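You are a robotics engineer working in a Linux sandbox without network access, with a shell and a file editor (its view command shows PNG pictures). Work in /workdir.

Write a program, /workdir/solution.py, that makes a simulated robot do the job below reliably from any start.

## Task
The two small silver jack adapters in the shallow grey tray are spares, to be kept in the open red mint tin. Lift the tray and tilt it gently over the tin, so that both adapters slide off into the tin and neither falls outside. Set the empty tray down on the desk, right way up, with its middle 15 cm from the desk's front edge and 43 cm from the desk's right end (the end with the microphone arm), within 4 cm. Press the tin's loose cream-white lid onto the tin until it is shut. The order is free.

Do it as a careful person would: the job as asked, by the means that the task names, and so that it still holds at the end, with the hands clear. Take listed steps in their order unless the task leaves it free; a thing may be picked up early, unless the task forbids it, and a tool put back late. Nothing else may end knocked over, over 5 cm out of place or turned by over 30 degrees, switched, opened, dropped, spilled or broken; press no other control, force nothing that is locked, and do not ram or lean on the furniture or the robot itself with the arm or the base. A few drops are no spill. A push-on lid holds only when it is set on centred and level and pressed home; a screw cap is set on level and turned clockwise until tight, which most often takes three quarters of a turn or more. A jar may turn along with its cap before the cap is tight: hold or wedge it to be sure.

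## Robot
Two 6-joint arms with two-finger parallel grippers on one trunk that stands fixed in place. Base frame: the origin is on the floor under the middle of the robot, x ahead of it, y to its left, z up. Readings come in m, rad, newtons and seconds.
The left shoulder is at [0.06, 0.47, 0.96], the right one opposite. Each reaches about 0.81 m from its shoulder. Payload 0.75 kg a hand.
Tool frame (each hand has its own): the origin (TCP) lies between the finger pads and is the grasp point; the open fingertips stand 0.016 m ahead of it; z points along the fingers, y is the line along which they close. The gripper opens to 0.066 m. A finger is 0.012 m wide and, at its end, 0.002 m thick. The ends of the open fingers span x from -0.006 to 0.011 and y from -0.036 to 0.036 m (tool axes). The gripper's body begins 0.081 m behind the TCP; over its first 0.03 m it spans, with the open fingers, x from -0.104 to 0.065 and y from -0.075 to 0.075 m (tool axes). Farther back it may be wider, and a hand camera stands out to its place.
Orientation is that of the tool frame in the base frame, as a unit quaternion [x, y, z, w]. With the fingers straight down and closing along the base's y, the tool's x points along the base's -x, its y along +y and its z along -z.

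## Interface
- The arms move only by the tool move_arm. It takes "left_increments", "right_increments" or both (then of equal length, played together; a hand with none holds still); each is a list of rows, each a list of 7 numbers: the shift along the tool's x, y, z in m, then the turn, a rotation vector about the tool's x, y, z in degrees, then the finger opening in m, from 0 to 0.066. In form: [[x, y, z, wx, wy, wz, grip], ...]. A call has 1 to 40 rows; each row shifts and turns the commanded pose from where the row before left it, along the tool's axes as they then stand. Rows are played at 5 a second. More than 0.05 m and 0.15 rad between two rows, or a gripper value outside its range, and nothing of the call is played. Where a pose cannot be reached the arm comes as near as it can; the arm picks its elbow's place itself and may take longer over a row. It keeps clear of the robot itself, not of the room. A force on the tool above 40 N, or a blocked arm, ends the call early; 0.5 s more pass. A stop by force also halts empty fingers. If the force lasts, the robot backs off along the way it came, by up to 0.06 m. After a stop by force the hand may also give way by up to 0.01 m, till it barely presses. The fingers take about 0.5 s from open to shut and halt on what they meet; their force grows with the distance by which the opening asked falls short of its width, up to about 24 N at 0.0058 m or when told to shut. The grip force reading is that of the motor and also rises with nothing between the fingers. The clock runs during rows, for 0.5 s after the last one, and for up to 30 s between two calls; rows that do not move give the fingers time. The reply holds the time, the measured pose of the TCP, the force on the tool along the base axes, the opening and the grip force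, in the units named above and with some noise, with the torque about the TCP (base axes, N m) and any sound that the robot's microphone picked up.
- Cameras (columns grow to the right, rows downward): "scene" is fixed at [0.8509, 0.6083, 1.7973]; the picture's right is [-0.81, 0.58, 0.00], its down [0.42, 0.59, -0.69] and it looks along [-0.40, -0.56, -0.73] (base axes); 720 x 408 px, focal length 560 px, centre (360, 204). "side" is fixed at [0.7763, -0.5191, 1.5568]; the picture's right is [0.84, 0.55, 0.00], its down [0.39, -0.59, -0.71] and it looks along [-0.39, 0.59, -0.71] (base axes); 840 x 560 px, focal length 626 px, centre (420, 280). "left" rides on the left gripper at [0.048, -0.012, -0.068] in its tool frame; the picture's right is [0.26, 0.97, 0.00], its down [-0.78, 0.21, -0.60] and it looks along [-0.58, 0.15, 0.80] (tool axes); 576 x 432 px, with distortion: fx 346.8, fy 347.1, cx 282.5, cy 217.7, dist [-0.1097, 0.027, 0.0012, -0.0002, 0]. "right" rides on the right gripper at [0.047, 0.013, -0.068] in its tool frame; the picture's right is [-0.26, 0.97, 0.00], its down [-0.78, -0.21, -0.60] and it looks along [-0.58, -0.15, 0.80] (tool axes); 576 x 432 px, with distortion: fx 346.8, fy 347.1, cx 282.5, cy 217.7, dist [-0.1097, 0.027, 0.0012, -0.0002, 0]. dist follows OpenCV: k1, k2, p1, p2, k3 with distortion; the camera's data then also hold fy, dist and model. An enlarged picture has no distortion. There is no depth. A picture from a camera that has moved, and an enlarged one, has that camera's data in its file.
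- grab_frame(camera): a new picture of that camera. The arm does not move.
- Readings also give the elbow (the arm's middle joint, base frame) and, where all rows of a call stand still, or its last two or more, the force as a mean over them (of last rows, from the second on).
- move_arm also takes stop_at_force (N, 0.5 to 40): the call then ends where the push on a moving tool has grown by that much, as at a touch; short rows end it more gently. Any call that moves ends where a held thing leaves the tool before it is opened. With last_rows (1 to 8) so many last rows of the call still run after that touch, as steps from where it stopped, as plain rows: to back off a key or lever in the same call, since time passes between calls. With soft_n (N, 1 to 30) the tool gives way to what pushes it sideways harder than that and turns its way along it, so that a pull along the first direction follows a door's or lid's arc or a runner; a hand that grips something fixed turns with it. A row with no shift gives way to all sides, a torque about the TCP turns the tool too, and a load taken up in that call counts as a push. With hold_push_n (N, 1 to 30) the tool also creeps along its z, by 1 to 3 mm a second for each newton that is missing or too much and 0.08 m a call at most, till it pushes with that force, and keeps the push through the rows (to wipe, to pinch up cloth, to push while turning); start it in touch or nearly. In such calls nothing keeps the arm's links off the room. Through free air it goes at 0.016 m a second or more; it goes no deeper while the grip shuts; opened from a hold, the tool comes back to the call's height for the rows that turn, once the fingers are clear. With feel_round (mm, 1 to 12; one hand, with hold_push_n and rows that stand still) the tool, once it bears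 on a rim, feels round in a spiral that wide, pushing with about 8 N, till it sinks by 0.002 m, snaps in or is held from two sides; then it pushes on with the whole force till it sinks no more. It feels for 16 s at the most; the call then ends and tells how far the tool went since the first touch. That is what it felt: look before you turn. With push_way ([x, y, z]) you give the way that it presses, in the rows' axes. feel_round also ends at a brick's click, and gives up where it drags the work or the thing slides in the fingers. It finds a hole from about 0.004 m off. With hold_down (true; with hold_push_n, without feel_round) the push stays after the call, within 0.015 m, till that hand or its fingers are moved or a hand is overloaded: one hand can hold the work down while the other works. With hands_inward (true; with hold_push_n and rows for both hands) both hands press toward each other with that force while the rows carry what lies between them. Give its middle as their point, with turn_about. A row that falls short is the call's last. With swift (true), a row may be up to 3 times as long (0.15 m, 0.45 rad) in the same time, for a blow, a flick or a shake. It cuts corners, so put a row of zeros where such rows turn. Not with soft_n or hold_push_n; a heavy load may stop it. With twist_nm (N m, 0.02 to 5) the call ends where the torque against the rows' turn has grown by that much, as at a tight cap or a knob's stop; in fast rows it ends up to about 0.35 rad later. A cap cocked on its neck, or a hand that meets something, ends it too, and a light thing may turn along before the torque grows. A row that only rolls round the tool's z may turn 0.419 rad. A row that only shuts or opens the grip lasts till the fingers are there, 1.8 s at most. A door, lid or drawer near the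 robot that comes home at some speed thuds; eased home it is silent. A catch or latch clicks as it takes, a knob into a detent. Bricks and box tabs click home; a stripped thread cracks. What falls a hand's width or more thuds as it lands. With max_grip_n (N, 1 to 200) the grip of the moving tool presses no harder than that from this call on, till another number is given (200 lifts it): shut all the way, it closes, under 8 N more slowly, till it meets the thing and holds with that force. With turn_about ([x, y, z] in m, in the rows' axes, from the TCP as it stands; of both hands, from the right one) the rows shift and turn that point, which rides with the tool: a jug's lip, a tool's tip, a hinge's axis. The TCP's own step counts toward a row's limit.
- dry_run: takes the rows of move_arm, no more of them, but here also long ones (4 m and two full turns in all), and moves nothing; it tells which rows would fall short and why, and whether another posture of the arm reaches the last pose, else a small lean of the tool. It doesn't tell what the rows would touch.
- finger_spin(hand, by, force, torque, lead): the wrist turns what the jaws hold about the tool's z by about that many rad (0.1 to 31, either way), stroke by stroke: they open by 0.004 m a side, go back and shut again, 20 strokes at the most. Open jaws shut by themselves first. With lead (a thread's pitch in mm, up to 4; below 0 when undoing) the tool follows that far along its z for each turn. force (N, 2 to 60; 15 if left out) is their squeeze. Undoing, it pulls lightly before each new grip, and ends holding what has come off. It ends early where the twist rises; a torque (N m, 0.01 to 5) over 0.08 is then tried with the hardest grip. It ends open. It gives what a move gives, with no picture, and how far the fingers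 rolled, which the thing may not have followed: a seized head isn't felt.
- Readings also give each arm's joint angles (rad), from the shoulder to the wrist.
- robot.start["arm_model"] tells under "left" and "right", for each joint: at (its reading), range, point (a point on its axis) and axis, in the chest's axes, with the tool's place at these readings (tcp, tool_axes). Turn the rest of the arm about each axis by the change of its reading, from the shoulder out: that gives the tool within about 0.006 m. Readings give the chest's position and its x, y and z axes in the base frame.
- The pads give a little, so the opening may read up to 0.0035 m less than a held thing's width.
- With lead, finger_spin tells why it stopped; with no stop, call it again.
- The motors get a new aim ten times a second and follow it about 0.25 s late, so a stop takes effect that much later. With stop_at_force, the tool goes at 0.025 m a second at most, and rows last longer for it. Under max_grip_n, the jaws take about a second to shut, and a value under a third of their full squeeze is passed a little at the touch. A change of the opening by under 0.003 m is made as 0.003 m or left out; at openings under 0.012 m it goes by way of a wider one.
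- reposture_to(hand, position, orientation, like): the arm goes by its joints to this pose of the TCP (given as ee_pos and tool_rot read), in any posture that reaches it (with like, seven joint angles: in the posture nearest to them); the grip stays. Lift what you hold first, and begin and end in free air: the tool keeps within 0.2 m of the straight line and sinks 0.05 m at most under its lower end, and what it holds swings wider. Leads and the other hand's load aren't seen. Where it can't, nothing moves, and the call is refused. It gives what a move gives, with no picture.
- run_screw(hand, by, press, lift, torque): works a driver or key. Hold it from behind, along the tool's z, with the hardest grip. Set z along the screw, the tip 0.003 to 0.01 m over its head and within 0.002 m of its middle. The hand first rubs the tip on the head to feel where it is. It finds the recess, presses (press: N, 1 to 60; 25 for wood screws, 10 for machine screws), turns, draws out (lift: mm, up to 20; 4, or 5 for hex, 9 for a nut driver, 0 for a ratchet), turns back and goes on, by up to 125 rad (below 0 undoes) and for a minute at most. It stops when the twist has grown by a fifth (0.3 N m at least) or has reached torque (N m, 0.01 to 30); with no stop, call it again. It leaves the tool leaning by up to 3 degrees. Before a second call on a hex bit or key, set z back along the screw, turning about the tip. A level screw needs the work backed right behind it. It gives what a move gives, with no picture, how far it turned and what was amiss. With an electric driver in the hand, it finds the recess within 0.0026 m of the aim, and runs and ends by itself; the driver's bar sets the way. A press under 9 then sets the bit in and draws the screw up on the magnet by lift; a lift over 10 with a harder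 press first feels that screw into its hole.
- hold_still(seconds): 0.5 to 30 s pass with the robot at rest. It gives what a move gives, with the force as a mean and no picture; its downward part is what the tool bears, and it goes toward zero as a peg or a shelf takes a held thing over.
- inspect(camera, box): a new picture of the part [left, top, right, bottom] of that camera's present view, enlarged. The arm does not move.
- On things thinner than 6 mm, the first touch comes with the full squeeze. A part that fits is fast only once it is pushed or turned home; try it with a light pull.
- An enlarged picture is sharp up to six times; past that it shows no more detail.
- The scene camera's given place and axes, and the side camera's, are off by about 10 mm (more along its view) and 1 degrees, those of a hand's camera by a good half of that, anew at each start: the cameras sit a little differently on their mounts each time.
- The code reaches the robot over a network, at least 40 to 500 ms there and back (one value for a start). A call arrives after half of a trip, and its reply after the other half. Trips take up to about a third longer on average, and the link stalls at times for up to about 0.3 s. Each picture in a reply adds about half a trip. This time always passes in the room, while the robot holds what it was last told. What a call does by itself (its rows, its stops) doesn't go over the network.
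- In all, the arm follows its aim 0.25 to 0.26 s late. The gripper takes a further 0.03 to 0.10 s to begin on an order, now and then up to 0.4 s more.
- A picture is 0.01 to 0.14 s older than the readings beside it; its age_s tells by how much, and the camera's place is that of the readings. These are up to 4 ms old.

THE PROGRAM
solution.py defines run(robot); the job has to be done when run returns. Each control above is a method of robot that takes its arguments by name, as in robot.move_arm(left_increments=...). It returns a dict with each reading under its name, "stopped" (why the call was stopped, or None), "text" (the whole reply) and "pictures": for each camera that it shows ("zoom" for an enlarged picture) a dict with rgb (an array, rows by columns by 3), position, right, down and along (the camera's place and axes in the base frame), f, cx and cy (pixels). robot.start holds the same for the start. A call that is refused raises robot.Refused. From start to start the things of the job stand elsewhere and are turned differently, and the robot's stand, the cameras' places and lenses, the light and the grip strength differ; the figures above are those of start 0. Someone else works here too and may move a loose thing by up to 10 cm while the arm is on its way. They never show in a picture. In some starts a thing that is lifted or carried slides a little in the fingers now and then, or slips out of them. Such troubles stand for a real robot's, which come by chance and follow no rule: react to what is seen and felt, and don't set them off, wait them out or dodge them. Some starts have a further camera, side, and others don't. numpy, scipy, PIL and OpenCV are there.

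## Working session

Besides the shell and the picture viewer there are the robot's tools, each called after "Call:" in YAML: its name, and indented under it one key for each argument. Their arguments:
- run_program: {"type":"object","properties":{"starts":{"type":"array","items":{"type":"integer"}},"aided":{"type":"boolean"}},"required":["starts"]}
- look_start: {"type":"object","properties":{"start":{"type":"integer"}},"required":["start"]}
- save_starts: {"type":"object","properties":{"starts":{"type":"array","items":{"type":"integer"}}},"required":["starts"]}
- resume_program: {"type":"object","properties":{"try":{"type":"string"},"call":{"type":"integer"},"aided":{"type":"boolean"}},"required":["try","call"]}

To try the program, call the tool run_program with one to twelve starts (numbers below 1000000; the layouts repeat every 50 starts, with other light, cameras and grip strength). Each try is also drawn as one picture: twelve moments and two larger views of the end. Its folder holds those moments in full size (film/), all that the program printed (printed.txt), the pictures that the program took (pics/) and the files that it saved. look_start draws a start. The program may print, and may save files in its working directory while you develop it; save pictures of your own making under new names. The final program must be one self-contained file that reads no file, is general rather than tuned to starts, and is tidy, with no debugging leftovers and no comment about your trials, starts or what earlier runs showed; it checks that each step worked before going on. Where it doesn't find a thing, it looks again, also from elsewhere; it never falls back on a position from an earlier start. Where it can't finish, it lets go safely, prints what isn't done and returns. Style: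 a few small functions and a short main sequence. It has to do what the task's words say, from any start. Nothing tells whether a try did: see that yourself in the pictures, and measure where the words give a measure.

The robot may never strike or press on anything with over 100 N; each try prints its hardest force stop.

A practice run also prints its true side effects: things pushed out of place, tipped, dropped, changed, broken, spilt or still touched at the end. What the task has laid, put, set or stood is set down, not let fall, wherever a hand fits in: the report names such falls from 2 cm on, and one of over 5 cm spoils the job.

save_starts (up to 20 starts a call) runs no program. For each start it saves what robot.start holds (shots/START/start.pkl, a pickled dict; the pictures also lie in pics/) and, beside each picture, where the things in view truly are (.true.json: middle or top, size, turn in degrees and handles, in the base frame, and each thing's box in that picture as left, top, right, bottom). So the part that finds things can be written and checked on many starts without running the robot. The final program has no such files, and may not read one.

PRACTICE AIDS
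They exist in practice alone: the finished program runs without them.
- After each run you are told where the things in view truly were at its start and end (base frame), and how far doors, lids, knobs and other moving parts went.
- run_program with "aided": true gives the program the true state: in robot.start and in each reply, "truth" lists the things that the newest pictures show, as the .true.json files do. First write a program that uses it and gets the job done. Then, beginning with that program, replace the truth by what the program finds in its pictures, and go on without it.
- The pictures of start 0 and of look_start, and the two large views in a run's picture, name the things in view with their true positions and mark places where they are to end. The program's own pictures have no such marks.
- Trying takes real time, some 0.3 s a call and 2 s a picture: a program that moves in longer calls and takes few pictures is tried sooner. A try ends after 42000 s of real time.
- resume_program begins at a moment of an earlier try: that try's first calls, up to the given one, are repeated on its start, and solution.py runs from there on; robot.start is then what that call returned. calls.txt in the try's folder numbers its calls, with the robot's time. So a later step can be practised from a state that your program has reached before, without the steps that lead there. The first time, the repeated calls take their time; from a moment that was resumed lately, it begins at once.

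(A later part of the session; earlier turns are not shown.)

```bash
cd /workdir; cat src/c_arm.py src/d_steps.py
```

```text
# ---------------------------------------------------------------- moving

OPEN = 0.066
LIFT = shift(z=0.025)
SIGN = {'left': -1, 'right': 1}
# How far at least each joint's command leads it while its angle falls, and while it rises.
FRICTION = np.array([[-0.05, -1.7, -0.3, 0, -0.1, 0], [0.1, 0.5, 0.3, 0, 0.1, 0]])


def shoulder(side):
    return np.array([0.06, -0.47 * SIGN[side], 0.96])


def tool_pose(side, q):
    return (shift(*shoulder(side)) @ turn('z', q[0]) @ turn('y', q[1]) @ shift(0.0596, 0, 0.3)
            @ turn('y', q[2]) @ shift(z=0.3) @ turn('z', q[3]) @ turn('y', q[4])
            @ turn('z', q[5]) @ shift(z=0.2))


def joint_angles(side, T):
    """The joint angles of a tool pose, with the elbow up and the wrist bent down."""
    wrist = apply(T, (0, 0, -0.2)) - shoulder(side)
    upper, offset = np.hypot(0.0596, 0.3), np.arctan2(0.0596, 0.3)
    bend = np.arccos(np.clip((wrist @ wrist - upper ** 2 - 0.09) / (0.6 * upper), -1, 1))
    lift = (np.arctan2(norm(wrist[:2]), wrist[2]) - offset
            - np.arctan2(0.3 * np.sin(bend), upper + 0.3 * np.cos(bend)))
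    arm = np.degrees([np.arctan2(wrist[1], wrist[0]), lift, bend + offset])
    M = (turn('z', arm[0]) @ turn('y', arm[1] + arm[2])).T @ T
    return np.r_[arm, np.degrees([np.arctan2(M[1, 2], M[0, 2]), np.arccos(np.clip(M[2, 2], -1, 1)),
                                  np.arctan2(M[2, 1], -M[2, 0])])]


def forearm(side, T):
    """Points along the forearm and the wrist at a tool pose."""
    q = joint_angles(side, T)
    elbow = apply(turn('z', q[0]) @ turn('y', q[1]), (0.0596, 0, 0.3)) + shoulder(side)
    wrist, palm = apply(T, [(0, 0, -0.2), (0, 0, -0.1)])
    return np.r_[np.linspace(elbow, wrist, 12), np.linspace(wrist, palm, 4)]


def stretch(side, *poses):
    """By how many degrees the elbow is too straight for ease on a way; inf if out of range."""
    way = [poses[0]] + [T for A, B in zip(poses, poses[1:]) for T in between(A, B, 0.04)]
    q = np.array([joint_angles(side, T) for T in way])
    inside = (q > [-160, -95, 37, -160, 14, -160]) & (q < [160, 66, 170, 160, 120, 160])
    if inside.all() and np.all(np.abs(np.diff(q, axis=0)) < 60):
        return max(62 - q[:, 2].min(), 0)
    return np.inf


class Arm:
    """One arm with its gripper and its camera."""

    def __init__(self, robot, side):
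        self.robot, self.side, self.reading = robot, side, robot.start
        self.command, self.opening, self.trail, self.low = self.pose, OPEN, [], False
        self.lens = Picture(robot.start['pictures'][side])
        self.mount = self.given_mount = inv(self.pose) @ self.lens.pose

    @property
    def pose(self):
        return frame(Rotation.from_quat(self.reading[self.side + '_tool_rot']).as_matrix(),
                     self.reading[self.side + '_ee_pos'])

    @property
    def width(self):
        return self.reading[self.side + '_width']

    @property
    def joints(self):
        return joint_angles(self.side, self.pose)

    @property
    def lag(self):
        return joint_angles(self.side, self.command) - self.joints

    def move(self, *poses, speed=0.12, rest=1):
        """Command the tool through the poses in straight lines, then rest for some rows."""
        rows = []
        for goal in poses:
            for T in between(self.command, goal, speed / 5):
                step, self.command = inv(self.command) @ T, T
                rows.append([*step[:3, 3], *np.degrees(rotation_vector(step)), self.opening])
        rows = np.array(rows + [[0] * 6 + [self.opening]] * rest).tolist()
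        for k in range(0, len(rows), 40):
            self.reading = self.robot.move_arm(**{self.side + '_increments': rows[k:k + 40]})
            if self.reading['stopped']:
                self.command = self.pose
                raise Trouble(f'the {self.side} arm stopped: {self.reading["stopped"]}')

    def nudge(self, goal, speed=0.06):
        """Move to a goal nearby, commanding beyond it what the joints lose to sag and friction."""
        aim, lag = joint_angles(self.side, goal), self.lag
        lag = np.where(aim < self.joints - 0.12, np.minimum(lag, FRICTION[0]), lag)
        lag = np.where(aim > self.joints + 0.12, np.maximum(lag, FRICTION[1]), lag)
        self.move(tool_pose(self.side, aim + lag), speed=speed, rest=0)

    def follow(self, *poses):
        """Carry what the hand holds through the poses, and remember them for the way back."""
        for pose in poses:
            self.nudge(pose, speed=0.08)
            self.trail.append(pose)

    def settle(self, goal, within=0.0015, height=0.003):
        """Nudge the tool until it is read at the goal."""
        for _ in range(6):
            if (apart(goal, self.pose) < within and abs((goal - self.pose)[2, 3]) < height
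                    and norm(rotation_vector(inv(self.pose) @ goal)) < 0.02):
                break
            self.nudge(goal)

    def sink(self, line, step):
        """Nudge the tool a step down the vertical through a pose. Returns how far it went."""
        height = self.pose[2, 3]
        self.nudge(shift(z=height - step - line[2, 3]) @ line)
        return height - self.pose[2, 3]

    def touch_down(self, goal):
        """Come down on a goal whose height is roughly known, until the tool rests lightly."""
        self.low, commands, sunk = True, [], []
        self.settle(shift(z=0.017) @ goal, height=0.005)
        while self.pose[2, 3] > goal[2, 3] - 0.03 and len(sunk) < 20:
            commands.append(self.command)
            sunk.append(self.sink(goal, 0.004))
            early = max((self.pose - goal)[2, 3] - 0.006, 0)  # friction stalls it too
            if len(sunk) > 1 and sum(sunk[-2:]) < 0.003 and self.lag[1] > 1.15 + 60 * early:
                return self.move(commands[-2], rest=0)
        raise Trouble(f'the {self.side} hand feels nothing to rest on')

    def press(self, force):
        """Push straight down on what the tool rests on, until the force reads so high."""
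        command, pose = self.command, self.pose
        with suppress(Trouble):  # a stop by force is a full press too
            for _ in range(10):
                if self.reading[self.side + '_contact_force'][2] < force:
                    self.sink(pose, 0.008)
            self.move(rest=2)
            self.move(command, speed=0.06, rest=0)

    def set_fingers(self, opening):
        self.opening = opening
        self.move(rest=4)

    def grip(self, width):
        """Shut the fingers on a thing of a known width."""
        self.low = True
        self.set_fingers(0)
        if abs(self.width - width) > 0.001 + 0.12 * width:
            raise Trouble(f'the {self.side} hand has missed its grasp')
        self.trail = [self.pose]

    def lift(self, height=0.025):
        self.settle(shift(z=height) @ self.pose, within=0.005, height=0.005)
        self.move()

    def put(self, goal):
        """Set down what the hand holds and withdraw. Returns the pose in which it let go."""
        self.touch_down(goal)
        rest, self.trail = self.pose, []
        self.set_fingers(min(self.width + 0.025, OPEN))
        self.settle(shift(z=0.03) @ rest, within=0.004, height=0.008)
        self.move(hover(rest))
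        self.low = False
        return rest

    def let_go(self):
        """Take what the hand holds back the way it came and set it down; lift an empty hand."""
        if self.trail and self.width > 0.001:
            for pose in [self.pose, *self.trail[::-1]]:
                self.nudge(LIFT @ pose, speed=0.08)
            self.put(self.trail[0])
        elif self.low and self.pose[2, 3] < 0.95:
            self.set_fingers(min(self.width + 0.025, OPEN))
            self.nudge(hover(self.pose))
        self.trail, self.low = [], False

    def look(self, shape=None, at=None, margin=0.02):
        """A picture from the hand's camera: all of its view, or enlarged on a shape at a pose."""
        if shape is None:
            data = self.robot.grab_frame(camera=self.side)['pictures'][self.side]
        else:
            self.lens.pose = self.pose @ self.mount
            pixels, size = self.lens.project(apply(at, shape.hulls[0])), self.lens.rgb.shape[1::-1]
            half = (np.ptp(pixels, axis=0) / 2 + margin * self.lens.scale(at)) / size
            half = np.multiply(size, np.clip(half.max(), 0.09, 0.5))
            middle = np.clip((pixels.min(0) + pixels.max(0)) / 2, half, size - half)
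            box = [int(x) for x in (*(middle - half), *(middle + half))]
            data = self.robot.inspect(camera=self.side, box=box)['pictures']['zoom']
        picture = Picture(data)
        picture.pose = picture.pose @ inv(self.given_mount) @ self.mount
        return picture

    def calibrate(self, poses):
        """Find how the camera truly sits on the hand, from the open fingers in its picture."""
        self.opening = OPEN
        for pose in poses:
            self.move(pose, rest=2)
            picture, edges = self.look(), finger_edges(self.width)
            image = picture.colour(darkness)
            _, tool = max(search(picture, image, edges, self.pose, 0.014, 0.002), key=lambda s: s[0])
            tool, seen = refine(picture, image, lambda T: edges, tool, 0.001,
                                (0.005, 0.005, 0.008, 0.006, 0.006, 0.008))
            if seen > 0.7:
                self.mount = inv(tool) @ picture.pose
                return
        raise Trouble(f'the {self.side} camera does not make out its fingers')

    def viewpoint(self, T):
        """The pose from which the camera sees a thing from close by, clear of the fingers."""
        x, y, _ = T[:3, 3] - shoulder(self.side)
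        tool = hand(0, 0, 0, np.degrees(np.arctan2(y, x)), np.interp(np.hypot(x, y), (0.66, 0.78), (20, 35)))
        return shift(*(T[:3, 3] - apply(tool @ self.mount, (0, -0.035, 0.24)))) @ tool

    def aimed(self, eye, target):
        """The pose that puts the camera at eye, with the target in the middle of its picture."""
        x, y, z = np.subtract(target, eye)
        camera = (shift(*eye) @ turn('z', np.degrees(np.arctan2(y, x)))
                  @ turn('y', np.degrees(np.arctan2(np.hypot(x, y), z))) @ turn('z', 90))
        return camera @ inv(self.mount)


# ---------------------------------------------------------------- handling things

DESK = 0.8  # the height of its top
ON_TIN = shift(z=TIN.height)
PARK = {'left': hand(0.24, 0.3, 1.02, -40, 10), 'right': hand(0.22, -0.28, 0.97, 40, 15)}
HAND_BODY = np.array([*product((-0.04, 0.04), (-0.075, 0.075), (-0.081, -0.11)),
                      *product((-0.104, 0.07), (-0.04, 0.04), (-0.07, -0.13))])
MICROPHONE = np.linspace((0.175, -0.16, 0.378), (0.208, -0.078, 0.455), 5)  # in the frame front
# A way to move a thing: the arm, its pose in the thing's frame, the width between its fingers,
# the poses that the thing is to pass, and a cost for ranking.
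Plan = namedtuple('Plan', 'side grasp width way cost', defaults=[0])


def sight(arm, shape, guess, least, span=0.02, **options):
    """A thing's pose from an enlarged picture of the place where it should be."""
    T, seen = fit(arm.look(shape, guess, span + 0.01), shape, guess, span, **options)
    if seen < least:
        raise Trouble(f'the {shape.name} is not seen where it should be')
    return T


def find(arm, shape, near, radius):
    """A thing's pose, if it stands upright within a radius of near and in the camera's view."""
    picture, least = arm.look(), 0.8 if shape is LID else 0.55
    turns = range(0, 180, 10) if shape is TIN else (-5, 0, 5)
    for reach in (radius, radius / 3):
        with suppress(Trouble):
            T = sight(arm, shape, spot(picture, shape, near, reach), least, 0.025, turns=turns)
            if tilt(T) < 15 and abs((T - near)[2, 3]) < 0.05:
                return facing(T, near)
    raise Trouble(f'the {shape.name} is not seen standing near its place')


class Handler:
    """The two arms, and where the things on the desk were last seen."""

    def __init__(self, robot):
        self.arms = {side: Arm(robot, side) for side in SIGN}
        self.at, self.front, self.faults = {}, None, (Trouble, robot.Refused)

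    def note(self, shape, T, like):
        """Keep a seen pose, set level at the height of another."""
        self.at[shape.name] = shift(z=(like - T)[2, 3]) @ level(T)

    def park(self, arm):
        if not np.allclose(arm.command, PARK[arm.side]):
            arm.opening = OPEN
            if arm.command[2, 3] < 0.92:
                arm.move(arm.viewpoint(shift(*arm.command[:2, 3], DESK + 0.02)), rest=0)
            arm.move(PARK[arm.side])

    def use(self, side):
        """An arm, once the other one is out of its way."""
        self.park(self.arms['left' if side == 'right' else 'right'])
        return self.arms[side]

    def search(self, arm, shape, radius, *places):
        """Look for a thing round some places, from above the robot and from several sides."""
        for aside, near in product((0, -0.1, 0.08), places):
            x, y, z = near[:3, 3]
            arm.move(arm.aimed((0.12, y + aside * SIGN[arm.side], 1.15), (x, y, z)), rest=2)
            with suppress(Trouble):
                return self.note(shape, find(arm, shape, near, radius), near)
        raise Trouble(f'the {shape.name} is not found')

    def examine(self, arm, shape):
        """A thing's pose as an arm sees it from close by; it is searched for if it is gone."""
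        arm.opening = OPEN
        for _ in range(3):
            near = self.at[shape.name]
            arm.move(arm.viewpoint(near @ shift(z=shape.height / 2)), rest=2)
            try:
                T = find(arm, shape, near, 0.14)
            except Trouble:
                on_tin = [ON_TIN @ self.at['tin']] if shape is LID else []
                self.search(arm, shape, 0.25, shift(z=DESK - near[2, 3]) @ near, *on_tin)
                continue
            self.note(shape, T, near)
            if apart(T, near) < 0.05:
                return T
        raise Trouble(f'the {shape.name} is not seen from close by')

    def strain(self, side, *poses):
        """Like stretch, and inf too if the arm would meet the desk, its shelf or its gear."""
        x, y, z = np.vstack([apply(inv(self.front) @ T, HAND_BODY) for T in poses]).T
        floor = np.select([x > 0.378, y > 0.43, x > 0.28], [0.18, 0.1, 0.06], 0.03)
        gap = cdist(np.vstack([forearm(side, T) for T in poses]), apply(self.front, MICROPHONE)).min()
        if np.any(z < floor) or gap < 0.085:
            return np.inf
        return stretch(side, *poses) + 1000 * (max(x.max() - 0.355, 0) + max(0.1 - gap, 0))

    def choose(self, shape, plans):
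        """The easiest of the plans, or None if none can be carried out."""
        T, best, least = self.at[shape.name], None, np.inf
        for plan in sorted(plans, key=lambda plan: plan.cost):
            if plan.cost < least:
                poses = [P @ plan.grasp for P in (T, LIFT @ T, *plan.way)]
                view = self.arms[plan.side].viewpoint(T)
                cost = plan.cost + 2 * self.strain(plan.side, view, hover(poses[0]), *poses)
                if cost < least:
                    best, least = plan, cost
        return best

    def confirm(self, shape, plans):
        """An arm's easiest plan once it has seen the thing from close by, and the pose it saw."""
        first = self.choose(shape, plans()) or next(iter(plans()))
        for side in dict.fromkeys(plan.side for plan in (first, *plans())):
            T = self.examine(self.use(side), shape)
            plan = self.choose(shape, (plan for plan in plans() if plan.side == side))
            if plan:
                return plan, T
        raise Trouble(f'the {shape.name} is out of reach')

    def take(self, shape, plans):
        """Grasp a thing by the easiest plan. Returns that and the pose it was seen in."""
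        plan, T = self.confirm(shape, plans)
        arm = self.arms[plan.side]
        arm.opening = min(plan.width + 0.028, OPEN)
        arm.move(hover(T @ plan.grasp), rest=2)
        T = sight(arm, shape, T, 0.15 if shape is TRAY else 0.3, 0.015, sway=0.02)
        if (self.at[shape.name] @ plan.grasp)[2, 3] < DESK + 0.04:
            arm.touch_down(shift(z=DESK - T[2, 3]) @ T @ plan.grasp)
            T = shift(z=(arm.pose - T @ plan.grasp)[2, 3]) @ T
        else:
            arm.settle(shift(z=0.03) @ T @ plan.grasp, height=0.006)
            arm.settle(T @ plan.grasp)
        arm.grip(plan.width)
        return plan, T

    def carry(self, shape, plans, height=0.025):
        """Move a thing low over the desk. Returns the arm that did it and where the thing stood."""
        plan, T = self.take(shape, plans)
        arm, start, goal = self.arms[plan.side], self.at[shape.name], plan.way[-1]
        T = shift(*(goal - T)[:2, 3]) @ T @ turn('z', heading(goal) - heading(start))
        arm.lift(height)
        arm.follow(shift(z=height) @ T @ plan.grasp)
        arm.put(T @ plan.grasp)
        self.at[shape.name] = goal
        return arm, start
```

```bash
cd /workdir; cat src/e_job.py
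```

```text
# ---------------------------------------------------------------- the job

TRAY_GOAL = shift(0.15, 0.43)  # from the desk's front right corner
TRAY_TURN = turn('z', 65)  # how the tray is turned at its goal
WORK = turn('z', 85)  # how the tin is turned while it is filled and shut
POUR_GRASP = pinch(-(TRAY.length - TRAY_WALL) / 2, 0, TRAY_FLOOR + 0.012, -90, -25)
TILTS = (65, 70, 78, 86, 93, 100, 107, 114, 120)
LEANS = (10, 20, 30, 40, 50)
WALLS = (0, 90, 180, 270)


def end_grasp(z, flip, lean, skew=0):
    """A grasp across the tin or its lid, near one end so that the camera sees past it."""
    return turn('z', flip) @ pinch(-0.02, 0, z, skew, lean)


def wall_grasp(shape, thickness, z, wall, flip, lean):
    """A pinch of the middle of the wall that lies at the heading wall."""
    across = shape.width if wall % 180 else shape.length
    return turn('z', wall) @ pinch((across - thickness) / 2, 0, z, flip, lean)


def tipped(angle):
    """The tray tilted toward its lip, the wall at +y: the lip at y = 0, the lowest edge at z = 0."""
    tray = turn('x', -angle)
    low = apply(tray, TRAY.hulls[0])[:, 2].min()
    lip = apply(tray, (0, TRAY.width / 2 - TRAY_WALL, TRAY.height))
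    return shift(0, -lip[1], -low) @ tray


def pouring(angle, along=None):
    """The tray's pose in the tin's frame, with the adapter that is due to leave over the opening.

    The one farther from the lip comes to lie on the other and leaves first.
    """
    first, second = along or (0, 0)
    x = first + (second - first) * np.interp(angle, (100, 114), (0.2, 0.8))
    gap = np.interp(angle, (65, 86), (0.032, 0.015))
    return shift(-x, -0.011, TIN.height + gap) @ tipped(angle)


def pour_way(tray, tin, angle):
    """The tray's way from the desk to above the tin; it is tilted by the angle while still low."""
    lip = tray @ inv(tipped(0))
    return [*(LIFT @ lip @ tipped(a) for a in (0, angle / 2, angle)),
            shift(z=0.1) @ lip @ tipped(angle), tin @ pouring(angle)]


class Job(Handler):
    """The steps of the job. Each raises Trouble unless it worked, and may then be tried again."""

    def __init__(self, robot):
        super().__init__(robot)
        self.corner = self.home = self.tray_from_afar = self.along = None
        self.poured = self.both_in = False
        self.push = 28

    def survey(self):
        """Calibrate the hands' cameras; find the tray, the desk's corner, the lid and the tin."""
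        for side, spots in (('right', (0.19, 0.23, 0.15)), ('left', (0.29, 0.25, 0.33))):
            self.arms[side].calibrate(hand(x, -0.21 * SIGN[side], 1.08, -20, 5) for x in spots)
        self.search(self.arms['right'], TRAY, 0.25, shift(0.45, -0.13, DESK) @ TRAY_TURN)
        self.measure_desk()
        self.examine(self.arms['right'], TRAY)
        self.front = shift(*self.tray_goal()[:3, 3]) @ shift(-0.15, 0.115)
        front, arm = self.front[0, 3], self.use('left')
        self.search(arm, LID, 0.2, shift(front + 0.1, 0.15, DESK))
        self.search(arm, TIN, 0.25, shift(front + 0.18, 0.05, DESK))
        self.examine(arm, LID)

    def measure_desk(self):
        """See the tray, what lies in it and the desk's corner, all from one place."""
        arm, near = self.use('right'), self.at['tray']
        front, end = near[:2, 3] - (0.16, 0.54) if self.corner is None else self.corner[:2, 3]
        arm.opening = 0
        for back, aside in ((0, 0), (0.03, 0.05), (-0.02, -0.04)):
            x, y = 0.1 - back, end + 0.3 + aside
            ahead = 0.44 * np.tan(np.arctan2(front - x, 0.44) + np.radians(26))
            arm.move(arm.aimed((x, y, DESK + 0.44), (x + ahead, y, DESK)), rest=3)
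            with suppress(Trouble):
                T = facing(find(arm, TRAY, near, 0.14), TRAY_TURN)
                corner = level(inv(T) @ desk_corner(arm.look(), T))
                self.along = adapters_along(arm.look(TRAY, T, 0.005), T)
                self.note(TRAY, T, near)
                self.corner, self.tray_from_afar = self.at['tray'] @ corner, self.at['tray']
                return
        raise Trouble('the tray and the edges of the desk are not seen together')

    def tray_goal(self):
        """The tray's goal. A small gap between its far and its close view is the far view's error."""
        goal = (self.corner @ TRAY_GOAL)[:3, 3]
        if apart(self.at['tray'], self.tray_from_afar) < 0.045:
            goal = goal + (self.at['tray'] - self.tray_from_afar)[:3, 3]
        return facing(shift(*goal[:2], DESK) @ TRAY_TURN, self.at['tray'])

    def tray_plans(self):
        """The short walls are best to hold, since the adapters cannot roll against them."""
        goal = self.tray_goal()
        for lean, wall, flip in product((20, 35, 50), WALLS, (90, -90)):
            grasp = wall_grasp(TRAY, TRAY_WALL, TRAY_FLOOR + 0.012, wall, flip, lean)
            yield Plan('right', grasp, TRAY_WALL, [LIFT @ LIFT @ goal, goal], lean + wall % 180)

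    def place_tray(self):
        """Shift the tray until it is seen at its goal."""
        for _ in range(4):
            if self.at['tray'] is not self.tray_from_afar:
                self.measure_desk()
            miss = inv(self.corner @ TRAY_GOAL @ TRAY_TURN) @ self.at['tray']
            if norm(miss[:2, 3]) < 0.025 and (self.poured or abs(heading(miss)) < 12):
                return
            self.carry(TRAY, self.tray_plans, 0.01)
        raise Trouble('the tray does not get to its goal')

    def bother(self, tin):
        """How hard it is to fill and shut the tin at a pose: 0 at best, inf if it cannot be done."""
        tin = facing(tin, WORK)
        lid = ON_TIN @ tin @ end_grasp(0.011, 180, 30)
        crowding = max(0.17 - apart(tin, self.at['tray']), 0.115 - apart(tin, self.at['lid']), 0)
        if abs(heading(tin) - heading(WORK)) > 12 or tin[0, 3] < 0.4 or crowding > 0.035:
            return np.inf
        return (600 * crowding + self.strain('left', LIFT @ lid, lid)
                + self.strain('right', *(tin @ pouring(a) @ POUR_GRASP for a in TILTS[1::4])))

    def tin_plans(self):
        ys = sorted(np.arange(-0.1, 0.07, 0.01), key=abs)
        spots = [shift(x, y, DESK) @ WORK for x in (0.43, 0.455) for y in ys]
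        bother, work = min(((self.bother(T), T) for T in spots), key=lambda pair: pair[0])
        for skew, lean, side, goal in product((0, 12, -12), LEANS, SIGN, (work, work @ turn('z', 180))):
            way, cost = [LIFT @ goal, goal], lean + 2 * abs(skew) + bother
            for flip in (0, 180):
                yield Plan(side, end_grasp(0.052, flip, lean, skew), TIN.width, way, cost)
            for wall, flip in product(WALLS, (90 + skew, -90 + skew)):
                yield Plan(side, wall_grasp(TIN, TIN_WALL, 0.062, wall, flip, lean), TIN_WALL, way, cost + 40)

    def ready_tin(self):
        """Bring the tin to where both arms reach it well."""
        for _ in range(4):
            if self.bother(self.at['tin']) < 25:
                self.examine(self.use('left'), TIN)
                if self.bother(self.at['tin']) < 25:
                    return
            _, start = self.carry(TIN, self.tin_plans)
            if self.home is None:
                self.home = start
        raise Trouble('the tin does not get to a good place')

    def pour_plans(self):
        tray, tin = self.at['tray'], facing(self.at['tin'], WORK)
        return [Plan('right', POUR_GRASP, TRAY_WALL, pour_way(tray, tin, TILTS[0]))]

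    def pour(self):
        """Tilt the tray over the tin, set it down again and see that it is empty."""
        if not self.poured:
            self.place_tray()
            self.ready_tin()
            _, tray = self.take(TRAY, self.pour_plans)
            self.tilt_tray(tray, self.along)
        self.measure_desk()
        if self.along is not None:
            self.poured = False
            raise Trouble('an adapter has stayed in the tray')

    def tilt_tray(self, home, along):
        """Tilt the held tray step by step, steered by what the left camera sees of tray and tin."""
        eye, arm = self.arms['left'], self.arms['right']
        place, grasp = facing(self.at['tin'], WORK), POUR_GRASP
        eye.move(eye.aimed(apply(place, (0.27, 0.07, 0.27)), apply(place, (0, 0, 0.17))), rest=2)
        tin, span = find(eye, TIN, place, 0.05), 0.03
        place = shift(z=home[2, 3] - DESK) @ place
        arm.lift()
        arm.follow(*(T @ grasp for T in pour_way(home, place, TILTS[0])[1:]))
        for angle in TILTS:
            goal = place @ pouring(angle, along) @ grasp
            arm.nudge(goal, speed=0.05 if angle < 80 else 0.025)
            arm.settle(goal, within=0.003)
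            arm.move(rest=2 if angle < TILTS[-1] else 8)
            tin = sight(eye, TIN, tin, 0.4, 0.01)
            tray = inv(tin) @ sight(eye, TILTED_TRAY, tin @ inv(place) @ arm.pose @ inv(grasp), 0.3, span,
                                    turns=(-10, 0, 10, 20), axis='x')
            place, span = shift(*(arm.pose - place @ tray @ grasp)[:3, 3]) @ place, 0.015
            grasp = inv(place @ tray) @ arm.pose
        self.poured = True
        way = [shift(z=0.02) @ place @ pouring(TILTS[-1], along), *pour_way(home, shift(z=0.02) @ place, 90)[::-1]]
        arm.follow(*(T @ grasp for T in way))
        arm.put(home @ grasp)

    def look_into_tin(self):
        """Whether both adapters are seen in the tin from straight above."""
        tin = self.at['tin']
        arm, yaw = (self.use('right'), 0) if tin[1, 3] < 0.02 else (self.use('left'), 180)
        view, rings = arm.viewpoint(tin @ shift(z=TIN.height / 2)), 0
        arm.move(view, rest=0)
        for aside in (0, 0.01, -0.01):
            above = shift(*tin[:3, 3] + (aside, 0, 0.22)) @ turn('z', yaw) @ turn('x', 180) @ inv(arm.mount)
            if rings < 4 and stretch(arm.side, view, above) < np.inf:
                arm.move(above)
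                arm.settle(above, 0.004, 0.01)
                arm.move(rest=2)
                with suppress(Trouble):
                    tin = sight(arm, TIN, tin, 0.5, 0.025)
                    rings = dark_rings(arm.look(TIN, tin), tin)
        arm.move(view, rest=0)
        return rings >= 4

    def lid_plans(self):
        above = LIFT @ ON_TIN @ self.at['tin']
        risen = shift(z=(above - self.at['lid'])[2, 3]) @ self.at['lid']
        for lean, flip in product(LEANS, (0, 180)):
            goal = facing(above, WORK) @ turn('z', 180 + flip)
            yield Plan('left', end_grasp(0.011, flip, lean), LID.width, [risen, goal], lean)

    @property
    def lid_on_tin(self):
        return self.at['lid'][2, 3] > DESK + 0.03

    def set_lid(self):
        """Set the lid on the tin, steered by what the hand's camera sees of both. Returns its pose."""
        plan, T = self.take(LID, self.lid_plans)
        arm, sunk = self.arms['left'], shift(z=(T - self.at['lid'])[2, 3])
        arm.lift()
        grasp = inv(sight(arm, LID, arm.pose @ inv(plan.grasp), 0.3, 0.008)) @ arm.pose
        arm.follow(*(sunk @ P @ grasp for P in plan.way))
        tin, span = sunk @ plan.way[-1] @ inv(LIFT @ ON_TIN), 0.025
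        for _ in range(5):
            arm.move(rest=2)
            grasp = inv(sight(arm, LID, arm.pose @ inv(grasp), 0.3, 0.006)) @ arm.pose
            tin, span = sight(arm, TIN, tin, 0.2, span), 0.008
            goal = tin @ ON_TIN @ shift(z=0.016) @ grasp
            miss = inv(goal @ inv(grasp)) @ arm.pose @ inv(grasp)
            if norm(miss[:2, 3]) < 0.0012 and miss[2, 3] < 0.006 and abs(heading(miss)) < 1.5:
                break
            arm.settle(goal, 0.001, 0.004)
        self.note(TIN, facing(tin, self.at['tin']), self.at['tin'])
        self.at['lid'] = ON_TIN @ self.at['tin']
        return arm.put(shift(z=-0.016) @ goal) @ inv(grasp)

    def press_lid(self, lid):
        """Press on the lid's middle with the shut fingers; harder from the second time on."""
        arm = self.arms['left']
        arm.set_fingers(0)
        top = shift(*lid[:3, 3]) @ pinch(0, 0, LID.height + 0.011, -55, 25)
        arm.touch_down(top)
        arm.press(self.push)
        self.push = 36
        arm.settle(LIFT @ top, 0.005, 0.008)

    def lid_holds(self):
        """A shut lid lifts the tin, which then keeps its place in the hand's picture."""
        plans = [Plan(side, end_grasp(0.011, flip, lean), LID.width, [], lean + 10 * SIGN[side])
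                 for lean, side, flip in product(LEANS, SIGN, (0, 180))]
        plan, T = self.take(LID, lambda: plans)
        if self.lid_on_tin:
            self.at['tin'] = facing(inv(ON_TIN) @ self.at['lid'], self.at['tin'])
        arm = self.arms[plan.side]
        standing = arm.look()
        arm.lift()
        lifted = arm.look()
        arm.put(T @ plan.grasp)
        return self.lid_on_tin and red_unchanged(standing, lifted) > 0.65

    def shut_tin(self):
        """Set the lid on the tin, press it home and try it, unless it already holds."""
        if self.lid_on_tin and self.lid_holds():
            return
        if not self.lid_on_tin:
            self.ready_tin()
            self.both_in = self.both_in or self.look_into_tin()
        if self.home is None:
            self.home = self.at['tin']
        self.press_lid(self.set_lid())
        if not self.lid_holds():
            raise Trouble('the lid does not hold')

    def return_plans(self):
        for short, angle in product((0, 0.012, 0.024, 0.034), (0, 10, -10, 20, -20)):
            goal = shift(-short) @ self.home @ turn('z', angle) @ ON_TIN
            for lean, side, flip in product(LEANS, SIGN, (0, 180)):
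                cost = lean + 2000 * short + 3 * abs(angle)
                yield Plan(side, end_grasp(-0.002, flip, lean), LID.width, [LIFT @ goal, goal], cost)

    def tin_at_home(self, distance, angle):
        miss = inv(ON_TIN @ self.home) @ facing(self.at['lid'], self.home)
        return norm(miss[:3, 3]) < distance and abs(heading(miss)) < angle

    def return_tin(self):
        """Put the shut tin back where it stood, or as near to that as an arm reaches."""
        if not self.tin_at_home(0.02, 12):
            arm, _ = self.carry(LID, self.return_plans)
            self.examine(arm, LID)
            if not self.tin_at_home(0.042, 25):
                raise Trouble('the tin is not back in its place')

    def attempt(self, step, tries=10):
        """Do a step; after trouble, let go safely and try it anew."""
        for _ in range(tries):
            try:
                step()
                return True
            except self.faults as trouble:
                print(f'Trouble: {trouble}.')
                self.clear()
        return False

    def clear(self):
        """Free both hands and take them off the desk."""
        for arm in self.arms.values():
            for _ in range(3):
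                with suppress(*self.faults):
                    arm.let_go()
                    self.park(arm)
                    break


def run(robot):
    job = Job(robot)
    steps = [(job.survey, 'finding the things'),
             (job.pour, 'pouring the adapters into the tin'),
             (job.place_tray, 'setting the tray down at its goal'),
             (job.shut_tin, 'shutting the tin'),
             (job.return_tin, 'putting the tin back')]
    try:
        while steps and job.attempt(steps[0][0]):
            steps.pop(0)
    finally:
        job.clear()
    left = [name for _, name in steps] + ([] if job.both_in else ['seeing both adapters in the tin'])
    print(f'Not done: {", ".join(left)}.' if left else 'The job is done.')
```

```bash
cd /workdir; cat src/dev.py src/log.py src/exp12.py; cat show.py; cat t44.py; ls runs | tail -20; for d in runs/037*; do echo $d; cut -c1-200 $d/trace.txt | grep -E "TINS|TRUE|Trouble|TROUBLE"; done
```

```text
# ---- dev
import pickle
np.set_printoptions(precision=4,suppress=True,linewidth=200)
LOG=[];TRUTH={}
def show(T): return 'mm %s deg %s'%((T[:3,3]*1000).round(1),Rotation.from_matrix(T[:3,:3]).as_euler('xyz',degrees=True).round(1))
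NAMES={'tin':'mint tin','lid':'mint tin lid','tray':'badge blank tray'}
def true(n,truth=None):
    t=[t for t in (truth or TRUTH['all'].values()) if t['name']==NAMES.get(n,n)][0]
    return shift(*(np.array(t['centre'])-[0,0,t['size'][2]/2]))@turn('z',t['yaw'])
class Spy:
    def __init__(s,robot):
        s.robot=robot;s.start=robot.start;s.Refused=robot.Refused;TRUTH['all']={};s.note(robot.start);s.n=0
    def note(s,r):
        for t in r.get('truth') or []: TRUTH['all'][t['name']]=t
        if r.get('truth'): TRUTH['last']=r['truth']
        for k,p in (r.get('pictures') or {}).items(): TRUTH['pic']=p
        TRUTH['time']=r.get('time_s')
        for line in r.get('text','').split('\n'):
            if 'say' in globals() and any(w in line.lower() for w in ('click','thud','sound','heard','slip')): say('SOUND',line[:200])
    def __getattr__(s,k):
        f=getattr(s.robot,k)
        def g(**a):
            r=f(**a);s.note(r);s.n+=1;TRUTH['call']=s.n;return r
        return g
def keep(tag,picture,**k): LOG.append(dict(tag=tag,pic=TRUTH['pic'],pose=picture.pose,truth=dict(TRUTH['all']),last=TRUTH.get('last'),**k))
def dump(): pickle.dump(LOG,open('log.pkl','wb'))
def tr(robot,names=('mint tin','mint tin lid'),cam='scene'):
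    t=robot.grab_frame(camera=cam)['truth']
    print('TRUTH',[(x['name'][-4:],x['centre'],x['yaw'],x['tilt']) for x in t if x['name'] in names]);return t

import sys,traceback,time
_fit,_marks,_run,_corner,_refine=fit,adapters_along,run,desk_corner,refine
OUT=open('trace.txt','w')
def say(*a): print(TRUTH.get('call'),*a,file=OUT,flush=True)
def mm(v): return ','.join('%.0f'%(x*1000) for x in v)
def show(T): return mm(T[:3,3])+'/'+','.join('%.0f'%a for a in Rotation.from_matrix(T[:3,:3]).as_euler('xyz',degrees=True))
def fit(picture,shape,guess,span=0.02,turns=(0,),axis='z',sway=0.08):
    T,q=_fit(picture,shape,guess,span,turns,axis,sway)
    f=sys._getframe(3);tag=f.f_code.co_name if f.f_code.co_name!='find' else f.f_back.f_code.co_name
    name='tilted' if shape is TILTED_TRAY else shape.name
    keep(tag,picture,T=T,shape=name,seen=q,guess=guess,span=span,turns=turns,sway=sway,call=TRUTH['call'])
    try: t=true(shape.name);e='E %s/%.0f'%(mm(apply(T,(0,0,shape.height/2))-apply(t,(0,0,shape.height/2))),heading(inv(facing(t,T))@T))
    except Exception: e=''
    say('#%d'%(len(LOG)-1),tag,name,'%.2f'%q,show(T),'G',mm((T-guess)[:3,3]),e)
    return T,q
def refine(picture,image,edges_at,T,spacing,leeway,*a):
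    T,q=_refine(picture,image,edges_at,T,spacing,leeway,*a)
    if spacing==0.001: keep('cal',picture,seen=q,tool=T);say('#%d'%(len(LOG)-1),'cal %.2f'%q)
    return T,q
def probe(eye,angle):
    t=eye.robot.grab_frame(camera='left').get('truth')
    if not t: return
    g=lambda n:[x for x in t if x['name']==n]
    if not(g('mint tin') and g('badge blank tray')): return
    tin=facing(true('tin',t),WORK);tr_=g('badge blank tray')[0];th=tr_['tilt'];c=apply(inv(tin),tr_['centre']);R=turn('x',-th)
    lip=c+apply(R,(0,.0475,.007));low=c[2]+min(apply(R,(0,.05,.007))[2],apply(R,(0,.05,-.007))[2])-.07
    say('POUR',angle,th,'tin',mm(tin[:2,3]),'lip',mm(lip[:2]),'gap',mm([low]),'ad',[mm(apply(inv(tin),x['centre'])) for x in g('jack adapter')])
def adapters_along(picture,tray):
    m=_marks(picture,tray);keep('marks',picture,T=tray,shape='tray',seen=m[0] if m else 0);say('#%d'%(len(LOG)-1),'marks',m and mm(m));return m
_red=red_unchanged
def red_unchanged(a,b):
    r=_red(a,b);say('red_unchanged %.2f'%r);return r
_rings=dark_rings
def dark_rings(picture,tin):
    n=_rings(picture,tin);keep('above',picture,T=tin,shape='tin',seen=n);say('#%d'%(len(LOG)-1),'rings',n);return n
_sight=sight
def sight(arm,shape,guess,least,span=0.02,**o):
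    if shape is TILTED_TRAY: probe(arm,sys._getframe(1).f_locals['angle'])
    return _sight(arm,shape,guess,least,span,**o)
def desk_corner(picture,tray):
    keep('desk',picture,T=tray,shape='tray');return _corner(picture,tray)
def wrap(cls,name,after=None):
    f=getattr(cls,name)
    def g(s,*a,**k):
        try: r=f(s,*a,**k)
        except Trouble as t: say(name,'TROUBLE',t);raise
        if after: after(s,r,*a,**k)
        return r
    g.__name__=name;setattr(cls,name,g)
def state():
    return [(n,mm(true(n)[:3,3]),round(heading(true(n)))) for n in('tin','lid') if NAMES[n] in TRUTH['all']]
wrap(Arm,'touch_down',lambda s,r,goal:say('touch',s.side,mm((s.pose-goal)[:3,3]),round(s.reading[s.side+'_contact_force'][2])))
wrap(Arm,'grip',lambda s,r,w:say('grip',s.side,s.width))
wrap(Arm,'press',lambda s,r,f:say('press',f,s.reading['stopped']))
MOV=open('moves.txt','w')
def mv(s,r,*a,**k):
    f=sys._getframe(3);n=f.f_code.co_name+'<'+f.f_back.f_code.co_name+'<'+f.f_back.f_back.f_code.co_name
    print(TRUTH['call'],s.side[0],n,'pose',','.join('%.1f'%(x*1000) for x in s.pose[:3,3]),'cmd-pose',mm((s.command-s.pose)[:3,3]),'F',np.round(s.reading[s.side+'_contact_force']).astype(int).tolist(),'q',np.degrees(s.reading[s.side+'_joint angles']).round().astype(int).tolist(),'lag',s.lag.round(1).tolist(),'w',s.width,file=MOV,flush=True)
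wrap(Arm,'move',mv)
_move=Arm.move
def move(s,*poses,**k):
    if s.side=='right' and poses and 'studio desk' in TRUTH['all']:
        P=[s.command,*poses];way=[T for A,B in zip(P,P[1:]) for T in between(A,B,.02)]
        g=cdist(np.vstack([forearm('right',T) for T in way]),MICROPHONE+np.r_[TRUTH['all']['studio desk']['top']]-(.18,.172,0)).min()
        if g<.088: say('MIC',round(g*1000),sys._getframe(1).f_code.co_name)
    return _move(s,*poses,**k)
Arm.move=move
wrap(Job,'take',lambda s,r,shape,p:say('took',shape.name,r[0].side,'lean %.0f'%(180-tilt(r[0].grasp)),'to',show(r[0].way[-1]) if r[0].way else ''))
wrap(Job,'measure_desk',lambda s,r:say('DESK',show(s.corner),'tray rel',show(inv(s.corner)@s.at['tray']),'true',mm(true('tray')[:2,3]-np.array(TRUTH['all']['studio desk']['top'][:2])+[.18,.71]) if 'studio desk' in TRUTH['all'] else ''))
wrap(Job,'attempt',lambda s,r,step:say('==== STEP',step.__name__,r,state()))
def run(robot):
    try: _run(Spy(robot))
    finally: dump()
VIEWS={'B':((.19,.2,.21),(0,-.02,.15)),'C':((.11,.26,.19),(0,-.02,.15)),'D':((.24,.15,.24),(0,-.03,.16))}
def tilt_tray(self,home,along):
    eye,arm=self.arms['left'],self.arms['right']
    place,grasp=facing(self.at['tin'],WORK),POUR_GRASP;p0=place
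    go=lambda v:eye.move(eye.aimed(apply(p0,VIEWS[v][0]),apply(p0,VIEWS[v][1])),rest=2)
    tins={}
    for v in VIEWS: go(v);tins[v]=find(eye,TIN,p0,.05)
    place=shift(z=home[2,3]-DESK+.01)@facing(self.right_tin,WORK)
    arm.lift()
    arm.follow(*(T@grasp for T in pour_way(home,place,TILTS[0])[1:]))
    for k,angle in enumerate(TILTS):
        goal=place@pouring(angle,along)@grasp
        arm.nudge(goal,speed=.05 if angle<80 else .025);arm.settle(goal,within=.003);arm.move(rest=2)
        for v in list(VIEWS)[::1 if k%2 else -1]:
            if angle in (70,93,114) and v!='B': continue
            go(v)
            pt=eye.look(TIN,tins[v],.03);e1=dict(pic=TRUTH['pic'],pose=pt.pose)
            guess=tins[v]@inv(place)@arm.pose@inv(grasp)
            pr=eye.look(TILTED_TRAY,guess,.03)
            keep('view',pr,view=v,angle=angle,tinpic=e1,tin=tins[v],guess=guess,tool=arm.pose,place=place,along=along)
        t=TRUTH['all']['badge blank tray'];tin=facing(true('tin'),WORK)
        tray=shift(*apply(inv(tin),t['centre']))@turn('x',-t['tilt'])@shift(z=-.007)
        say('TRUE',angle,show(tray),'err',mm(apply(tray,(0,.0475,.014))-apply(pouring(angle,along),(0,.0475,.014))),'kin',mm(np.array(t['centre'])-apply(arm.pose@inv(POUR_GRASP),(0,0,.007))),t['yaw'],[mm(apply(inv(tin),x['centre'])) for x in TRUTH['last'] if x['name']=='jack adapter'])
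        place=shift(*(arm.pose-place@tray@grasp)[:3,3])@place
        grasp=inv(place@tray)@arm.pose
OUT=open('trace.txt','w')
def say(*a): print(TRUTH.get('call'),*a,file=OUT,flush=True)
def mm(v): return ','.join('%.0f'%(x*1000) for x in v)
def show(T): return mm(T[:3,3])+'/'+','.join('%.0f'%a for a in Rotation.from_matrix(T[:3,:3]).as_euler('xyz',degrees=True))
def run(robot):
    job=Job(Spy(robot))
    def pour():
        job.place_tray();job.ready_tin();left=job.at['tin']
        job.examine(job.use('right'),TIN);job.right_tin=job.at['tin'];job.at['tin']=left
        say('TINS',show(left),show(job.right_tin),show(true('tin')))
        _,tray=job.take(TRAY,job.pour_plans);tilt_tray(job,tray,job.along)
    try: job.attempt(job.survey) and job.attempt(pour,3)
    finally: dump()
from libdev import *
from sheet import sheet
import glob,sys
def logs(pat): return [(d.split('/')[-1],pickle.load(open(d+'/log.pkl','rb'))) for d in sorted(glob.glob('runs/'+pat)) if glob.glob(d+'/log.pkl')]
def pic(e): p=Picture(e['pic']);p.pose=e['pose'];return p
def bgr(e): return np.ascontiguousarray(e['pic']['rgb'][:,:,::-1])
def overlay(im,p,shape,T,col=(255,0,0)):
    X,N=trace(p,tray_edges(p,T) if shape is TRAY else silhouette(p,shape.hulls[0],T),T,shape.length/30)
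    for u in p.project(apply(T,X)): cv2.circle(im,tuple(np.round(u*8).astype(int).tolist()),8,col,-1,cv2.LINE_AA,3)
    return im
SH={s.name:s for s in(TIN,LID,TRAY)};SH['tilted']=TILTED_TRAY
if __name__=='__main__':
    ims,lab=[],[]
    for n,L in logs(sys.argv[1]):
        for i,e in enumerate(L):
            if any(t in e['tag'] for t in sys.argv[2].split(',')):
                im=bgr(e)
                if 'T' in e: overlay(im,pic(e),SH[e['shape']],e['T'])
                ims.append(im);lab.append(f"{n[4:]} {i} {e['tag']} {e.get('seen',0):.2f}")
    k=int(sys.argv[5]) if len(sys.argv)>5 else 0
    sheet(ims[k:k+24],'v/a.png',int(sys.argv[3]),float(sys.argv[4]),lab[k:k+24]);print(len(ims))
from show import *
C,R=pickle.load(open('v/tilted.pkl','rb'));ims=[];lab=[]
for name,e,ref,guess,span,T,Ts in C:
    if name in sys.argv[1].split(','):
        im=bgr(e);p=pic(e);overlay(im,p,TILTED_TRAY,ref,(0,255,0));overlay(im,p,TILTED_TRAY,T,(255,0,255));ims.append(im);lab.append(name)
sheet(ims,'v/a.png',3,.8,lab)
034_start18
034_start20
034_start36
034_start6
035_start18
035_start20
035_start25
035_start36
035_start38
035_start39
036_start18
036_start20
036_start25
036_start39
037_start0
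037_start18
037_start20
037_start25
037_start38
037_start39
runs/037_start0
144 TINS 428,-12,800/0,0,-95 426,-1,800/0,0,-96 427,-9,800/0,0,85
189 TRUE 65 2,-41,173/-69,0,0 err 13,-0,24 kin -1,7,17 -96.0 ['-11,-17,138', '19,-21,143']
194 TRUE 70 -12,-39,140/-69,0,0 err -2,2,-4 kin -1,7,13 -95.0 ['-25,-14,104', '4,-19,109']
205 TRUE 78 -8,-31,140/-78,0,0 err 3,4,-1 kin -6,9,11 -95.0 ['-21,-13,100', '8,-15,106']
216 TRUE 86 -8,-25,136/-86,0,0 err 2,3,1 kin -9,11,11 -95.0 ['-21,-13,94', '9,-14,100']
221 TRUE 93 -8,-22,138/-93,0,0 err 3,1,3 kin -10,14,14 -94.0 ['-20,-15,96', '11,-11,101']
232 TRUE 100 -9,-13,134/-100,0,0 err 1,4,-2 kin -14,15,12 -94.0 ['-21,-12,91', '-2,-2,8']
243 TRUE 107 -3,-9,138/-107,0,0 err 2,2,1 kin -15,18,14 -94.0 ['-14,-13,95', '-2,-2,8']
248 TRUE 114 2,-3,135/-114,0,0 err -0,1,-2 kin -18,19,13 -94.0 ['-6,18,8', '-2,-3,8']
259 TRUE 120 3,2,135/-120,0,0 err 1,2,-1 kin -20,20,11 -93.0 ['-6,18,8', '-2,-3,8']
runs/037_start18
97 TINS 432,-2,800/0,0,-94 433,7,800/0,0,-98 431,1,800/0,0,-98
140 TRUE 65 11,-38,152/-67,0,0 err 8,4,4 kin -6,2,1 -98.0 ['-13,-14,117', '12,-18,124']
146 TRUE 70 2,-39,146/-70,0,0 err 0,2,1 kin -6,2,1 -98.0 ['-22,-16,109', '3,-20,117']
157 TRUE 78 3,-35,138/-78,0,0 err 1,-0,-3 kin -7,3,-2 -98.0 ['-21,-17,98', '9,-20,104']
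168 TRUE 86 2,-28,134/-86,0,0 err -0,0,-1 kin -6,3,-3 -98.0 ['-23,-16,92', '7,-17,98']
173 TRUE 93 3,-24,136/-93,0,0 err 1,-1,1 kin -6,5,-2 -99.0 ['-22,-17,94', '22,3,27']
184 TRUE 100 1,-16,134/-100,0,0 err -1,1,-2 kin -6,4,-3 -98.0 ['-23,-14,92', '22,3,27']
195 TRUE 107 11,-10,138/-107,0,0 err 2,0,1 kin -7,6,-1 -99.0 ['-13,-15,95', '22,3,27']
200 TRUE 114 14,-5,136/-114,0,0 err -1,-0,-1 kin -7,7,-2 -99.0 ['2,16,8', '23,-7,26']
211 TRUE 120 15,1,135/-120,0,0 err -0,0,-1 kin -6,7,-1 -98.0 ['2,16,8', '23,-7,26']
runs/037_start20
99 TINS 435,-4,800/0,0,-95 435,-12,800/0,0,-95 430,0,800/0,0,-95
141 TRUE 65 -10,-43,143/-57,0,0 err -2,6,1 kin -6,9,-3 -98.0 ['-24,-11,113', '5,-18,118']
147 TRUE 70 -9,-36,138/-68,0,0 err -2,5,-6 kin -9,9,-6 -97.0 ['-23,-11,102', '5,-16,108']
158 TRUE 78 -8,-33,134/-77,0,0 err -0,3,-6 kin -11,7,-11 -97.0 ['-23,-14,95', '6,-16,101']
169 TRUE 86 -10,-28,131/-85,0,0 err -3,1,-3 kin -11,4,-14 -96.0 ['-24,-15,89', '4,-17,96']
174 TRUE 93 -9,-22,134/-93,0,0 err -1,1,-1 kin -10,4,-14 -95.0 ['-23,-15,92', '15,13,26']
185 TRUE 100 -9,-16,134/-100,0,0 err -2,1,-2 kin -11,3,-17 -94.0 ['-24,-14,91', '15,13,26']
196 TRUE 107 -1,-11,137/-106,0,0 err 0,1,0 kin -10,4,-15 -93.0 ['-16,-14,94', '15,13,26']
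201 TRUE 114 5,-6,136/-114,0,0 err -0,-1,-1 kin -9,2,-16 -92.0 ['-7,-16,9', '15,16,26']
212 TRUE 120 5,0,132/-119,0,0 err 0,1,-3 kin -9,2,-16 -92.0 ['-7,-16,9', '15,16,26']
runs/037_start25
117 TINS 437,-20,800/0,0,87 438,10,800/0,0,96 435,4,800/0,0,90
161 TRUE 65 -10,-45,147/-61,0,0 err 0,1,2 kin -2,-8,3 -89.0 ['-20,-17,113', '9,-21,121']
166 TRUE 70 -12,-40,143/-70,0,0 err -2,1,-2 kin -2,-10,-1 -89.0 ['-22,-17,105', '7,-20,113']
177 TRUE 78 -13,-33,134/-78,0,0 err -3,2,-7 kin -1,-14,-7 -88.0 ['-23,-15,93', '6,-16,101']
188 TRUE 86 -13,-28,129/-85,0,0 err -3,1,-5 kin -0,-17,-9 -88.0 ['-24,-16,87', '5,-17,96']
193 TRUE 93 -11,-26,134/-93,0,0 err -1,-3,-1 kin 3,-19,-8 -88.0 ['-21,-20,90', '-3,9,8']
204 TRUE 100 -14,-18,132/-100,0,0 err -4,-1,-4 kin 4,-21,-11 -88.0 ['-24,-17,88', '-3,9,8']
215 TRUE 107 -3,-12,139/-108,0,0 err 1,-2,2 kin 7,-20,-8 -88.0 ['-13,-16,95', '-3,9,8']
220 TRUE 114 1,-5,135/-114,0,0 err -1,-1,-2 kin 9,-22,-9 -88.0 ['7,-18,9', '1,14,8']
231 TRUE 120 2,-1,134/-120,0,0 err -0,-2,-2 kin 10,-22,-9 -88.0 ['7,-18,9', '1,14,8']
runs/037_start38
119 TINS 438,3,800/0,0,-94 435,0,800/0,0,-94 434,0,800/0,0,-91
161 TRUE 65 -1,-38,167/-68,0,0 err 5,4,18 kin -6,8,13 -91.0 ['-17,-13,132', '10,-17,138']
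166 TRUE 70 -7,-39,143/-70,0,0 err -1,2,-2 kin -8,9,10 -91.0 ['-23,-15,106', '4,-19,112']
178 TRUE 78 -3,-31,143/-78,0,0 err 4,4,2 kin -11,12,13 -91.0 ['-18,-13,104', '9,-16,110']
189 TRUE 86 -7,-25,128/-85,0,0 err 0,4,-6 kin -14,12,8 -91.0 ['-22,-13,87', '5,-15,94']
194 TRUE 93 -3,-22,134/-93,0,0 err 4,1,-1 kin -15,14,8 -91.0 ['-18,-14,92', '-2,15,8']
205 TRUE 100 -5,-15,134/-100,0,0 err 2,2,-2 kin -17,16,6 -91.0 ['-21,-12,92', '-2,15,8']
216 TRUE 107 1,-8,134/-107,0,0 err 3,3,-3 kin -19,17,5 -91.0 ['-15,-11,92', '-2,15,8']
221 TRUE 114 4,-6,136/-114,0,0 err 0,-1,-1 kin -20,17,5 -91.0 ['6,-8,8', '-3,17,8']
232 TRUE 120 7,2,133/-119,0,0 err 3,2,-2 kin -21,19,3 -91.0 ['6,-8,8', '-3,17,8']
runs/037_start39
99 TINS 433,-2,800/0,0,86 433,23,800/0,0,92 431,-1,800/0,0,88
142 TRUE 65 2,-53,144/-64,0,0 err 12,-9,-3 kin 7,-14,-6 -94.0 ['-16,-27,110', '14,-32,116']
147 TRUE 70 -12,-43,146/-71,0,0 err -1,-3,0 kin 9,-15,-6 -94.0 ['-29,-20,108', '1,-24,115']
158 TRUE 78 -12,-35,143/-79,0,0 err -2,-2,2 kin 11,-16,-4 -93.0 ['-29,-18,102', '1,-21,110']
169 TRUE 86 -10,-30,133/-86,0,0 err 0,-2,-2 kin 12,-16,-4 -93.0 ['-28,-19,90', '3,-20,98']
174 TRUE 93 -11,-23,135/-93,0,0 err -1,-1,-0 kin 14,-15,-1 -92.0 ['-29,-17,92', '17,13,27']
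185 TRUE 100 -12,-15,136/-101,0,0 err -1,0,-0 kin 13,-15,-1 -92.0 ['-29,-15,92', '17,13,27']
196 TRUE 107 -3,-11,137/-107,0,0 err 1,-0,0 kin 14,-13,2 -92.0 ['-20,-15,94', '17,13,27']
201 TRUE 114 1,-5,137/-114,0,0 err -2,-1,0 kin 14,-14,3 -92.0 ['7,-3,8', '18,15,27']
212 TRUE 120 5,2,136/-120,0,0 err 2,1,0 kin 13,-13,3 -91.0 ['7,-3,8', '18,15,27']
```

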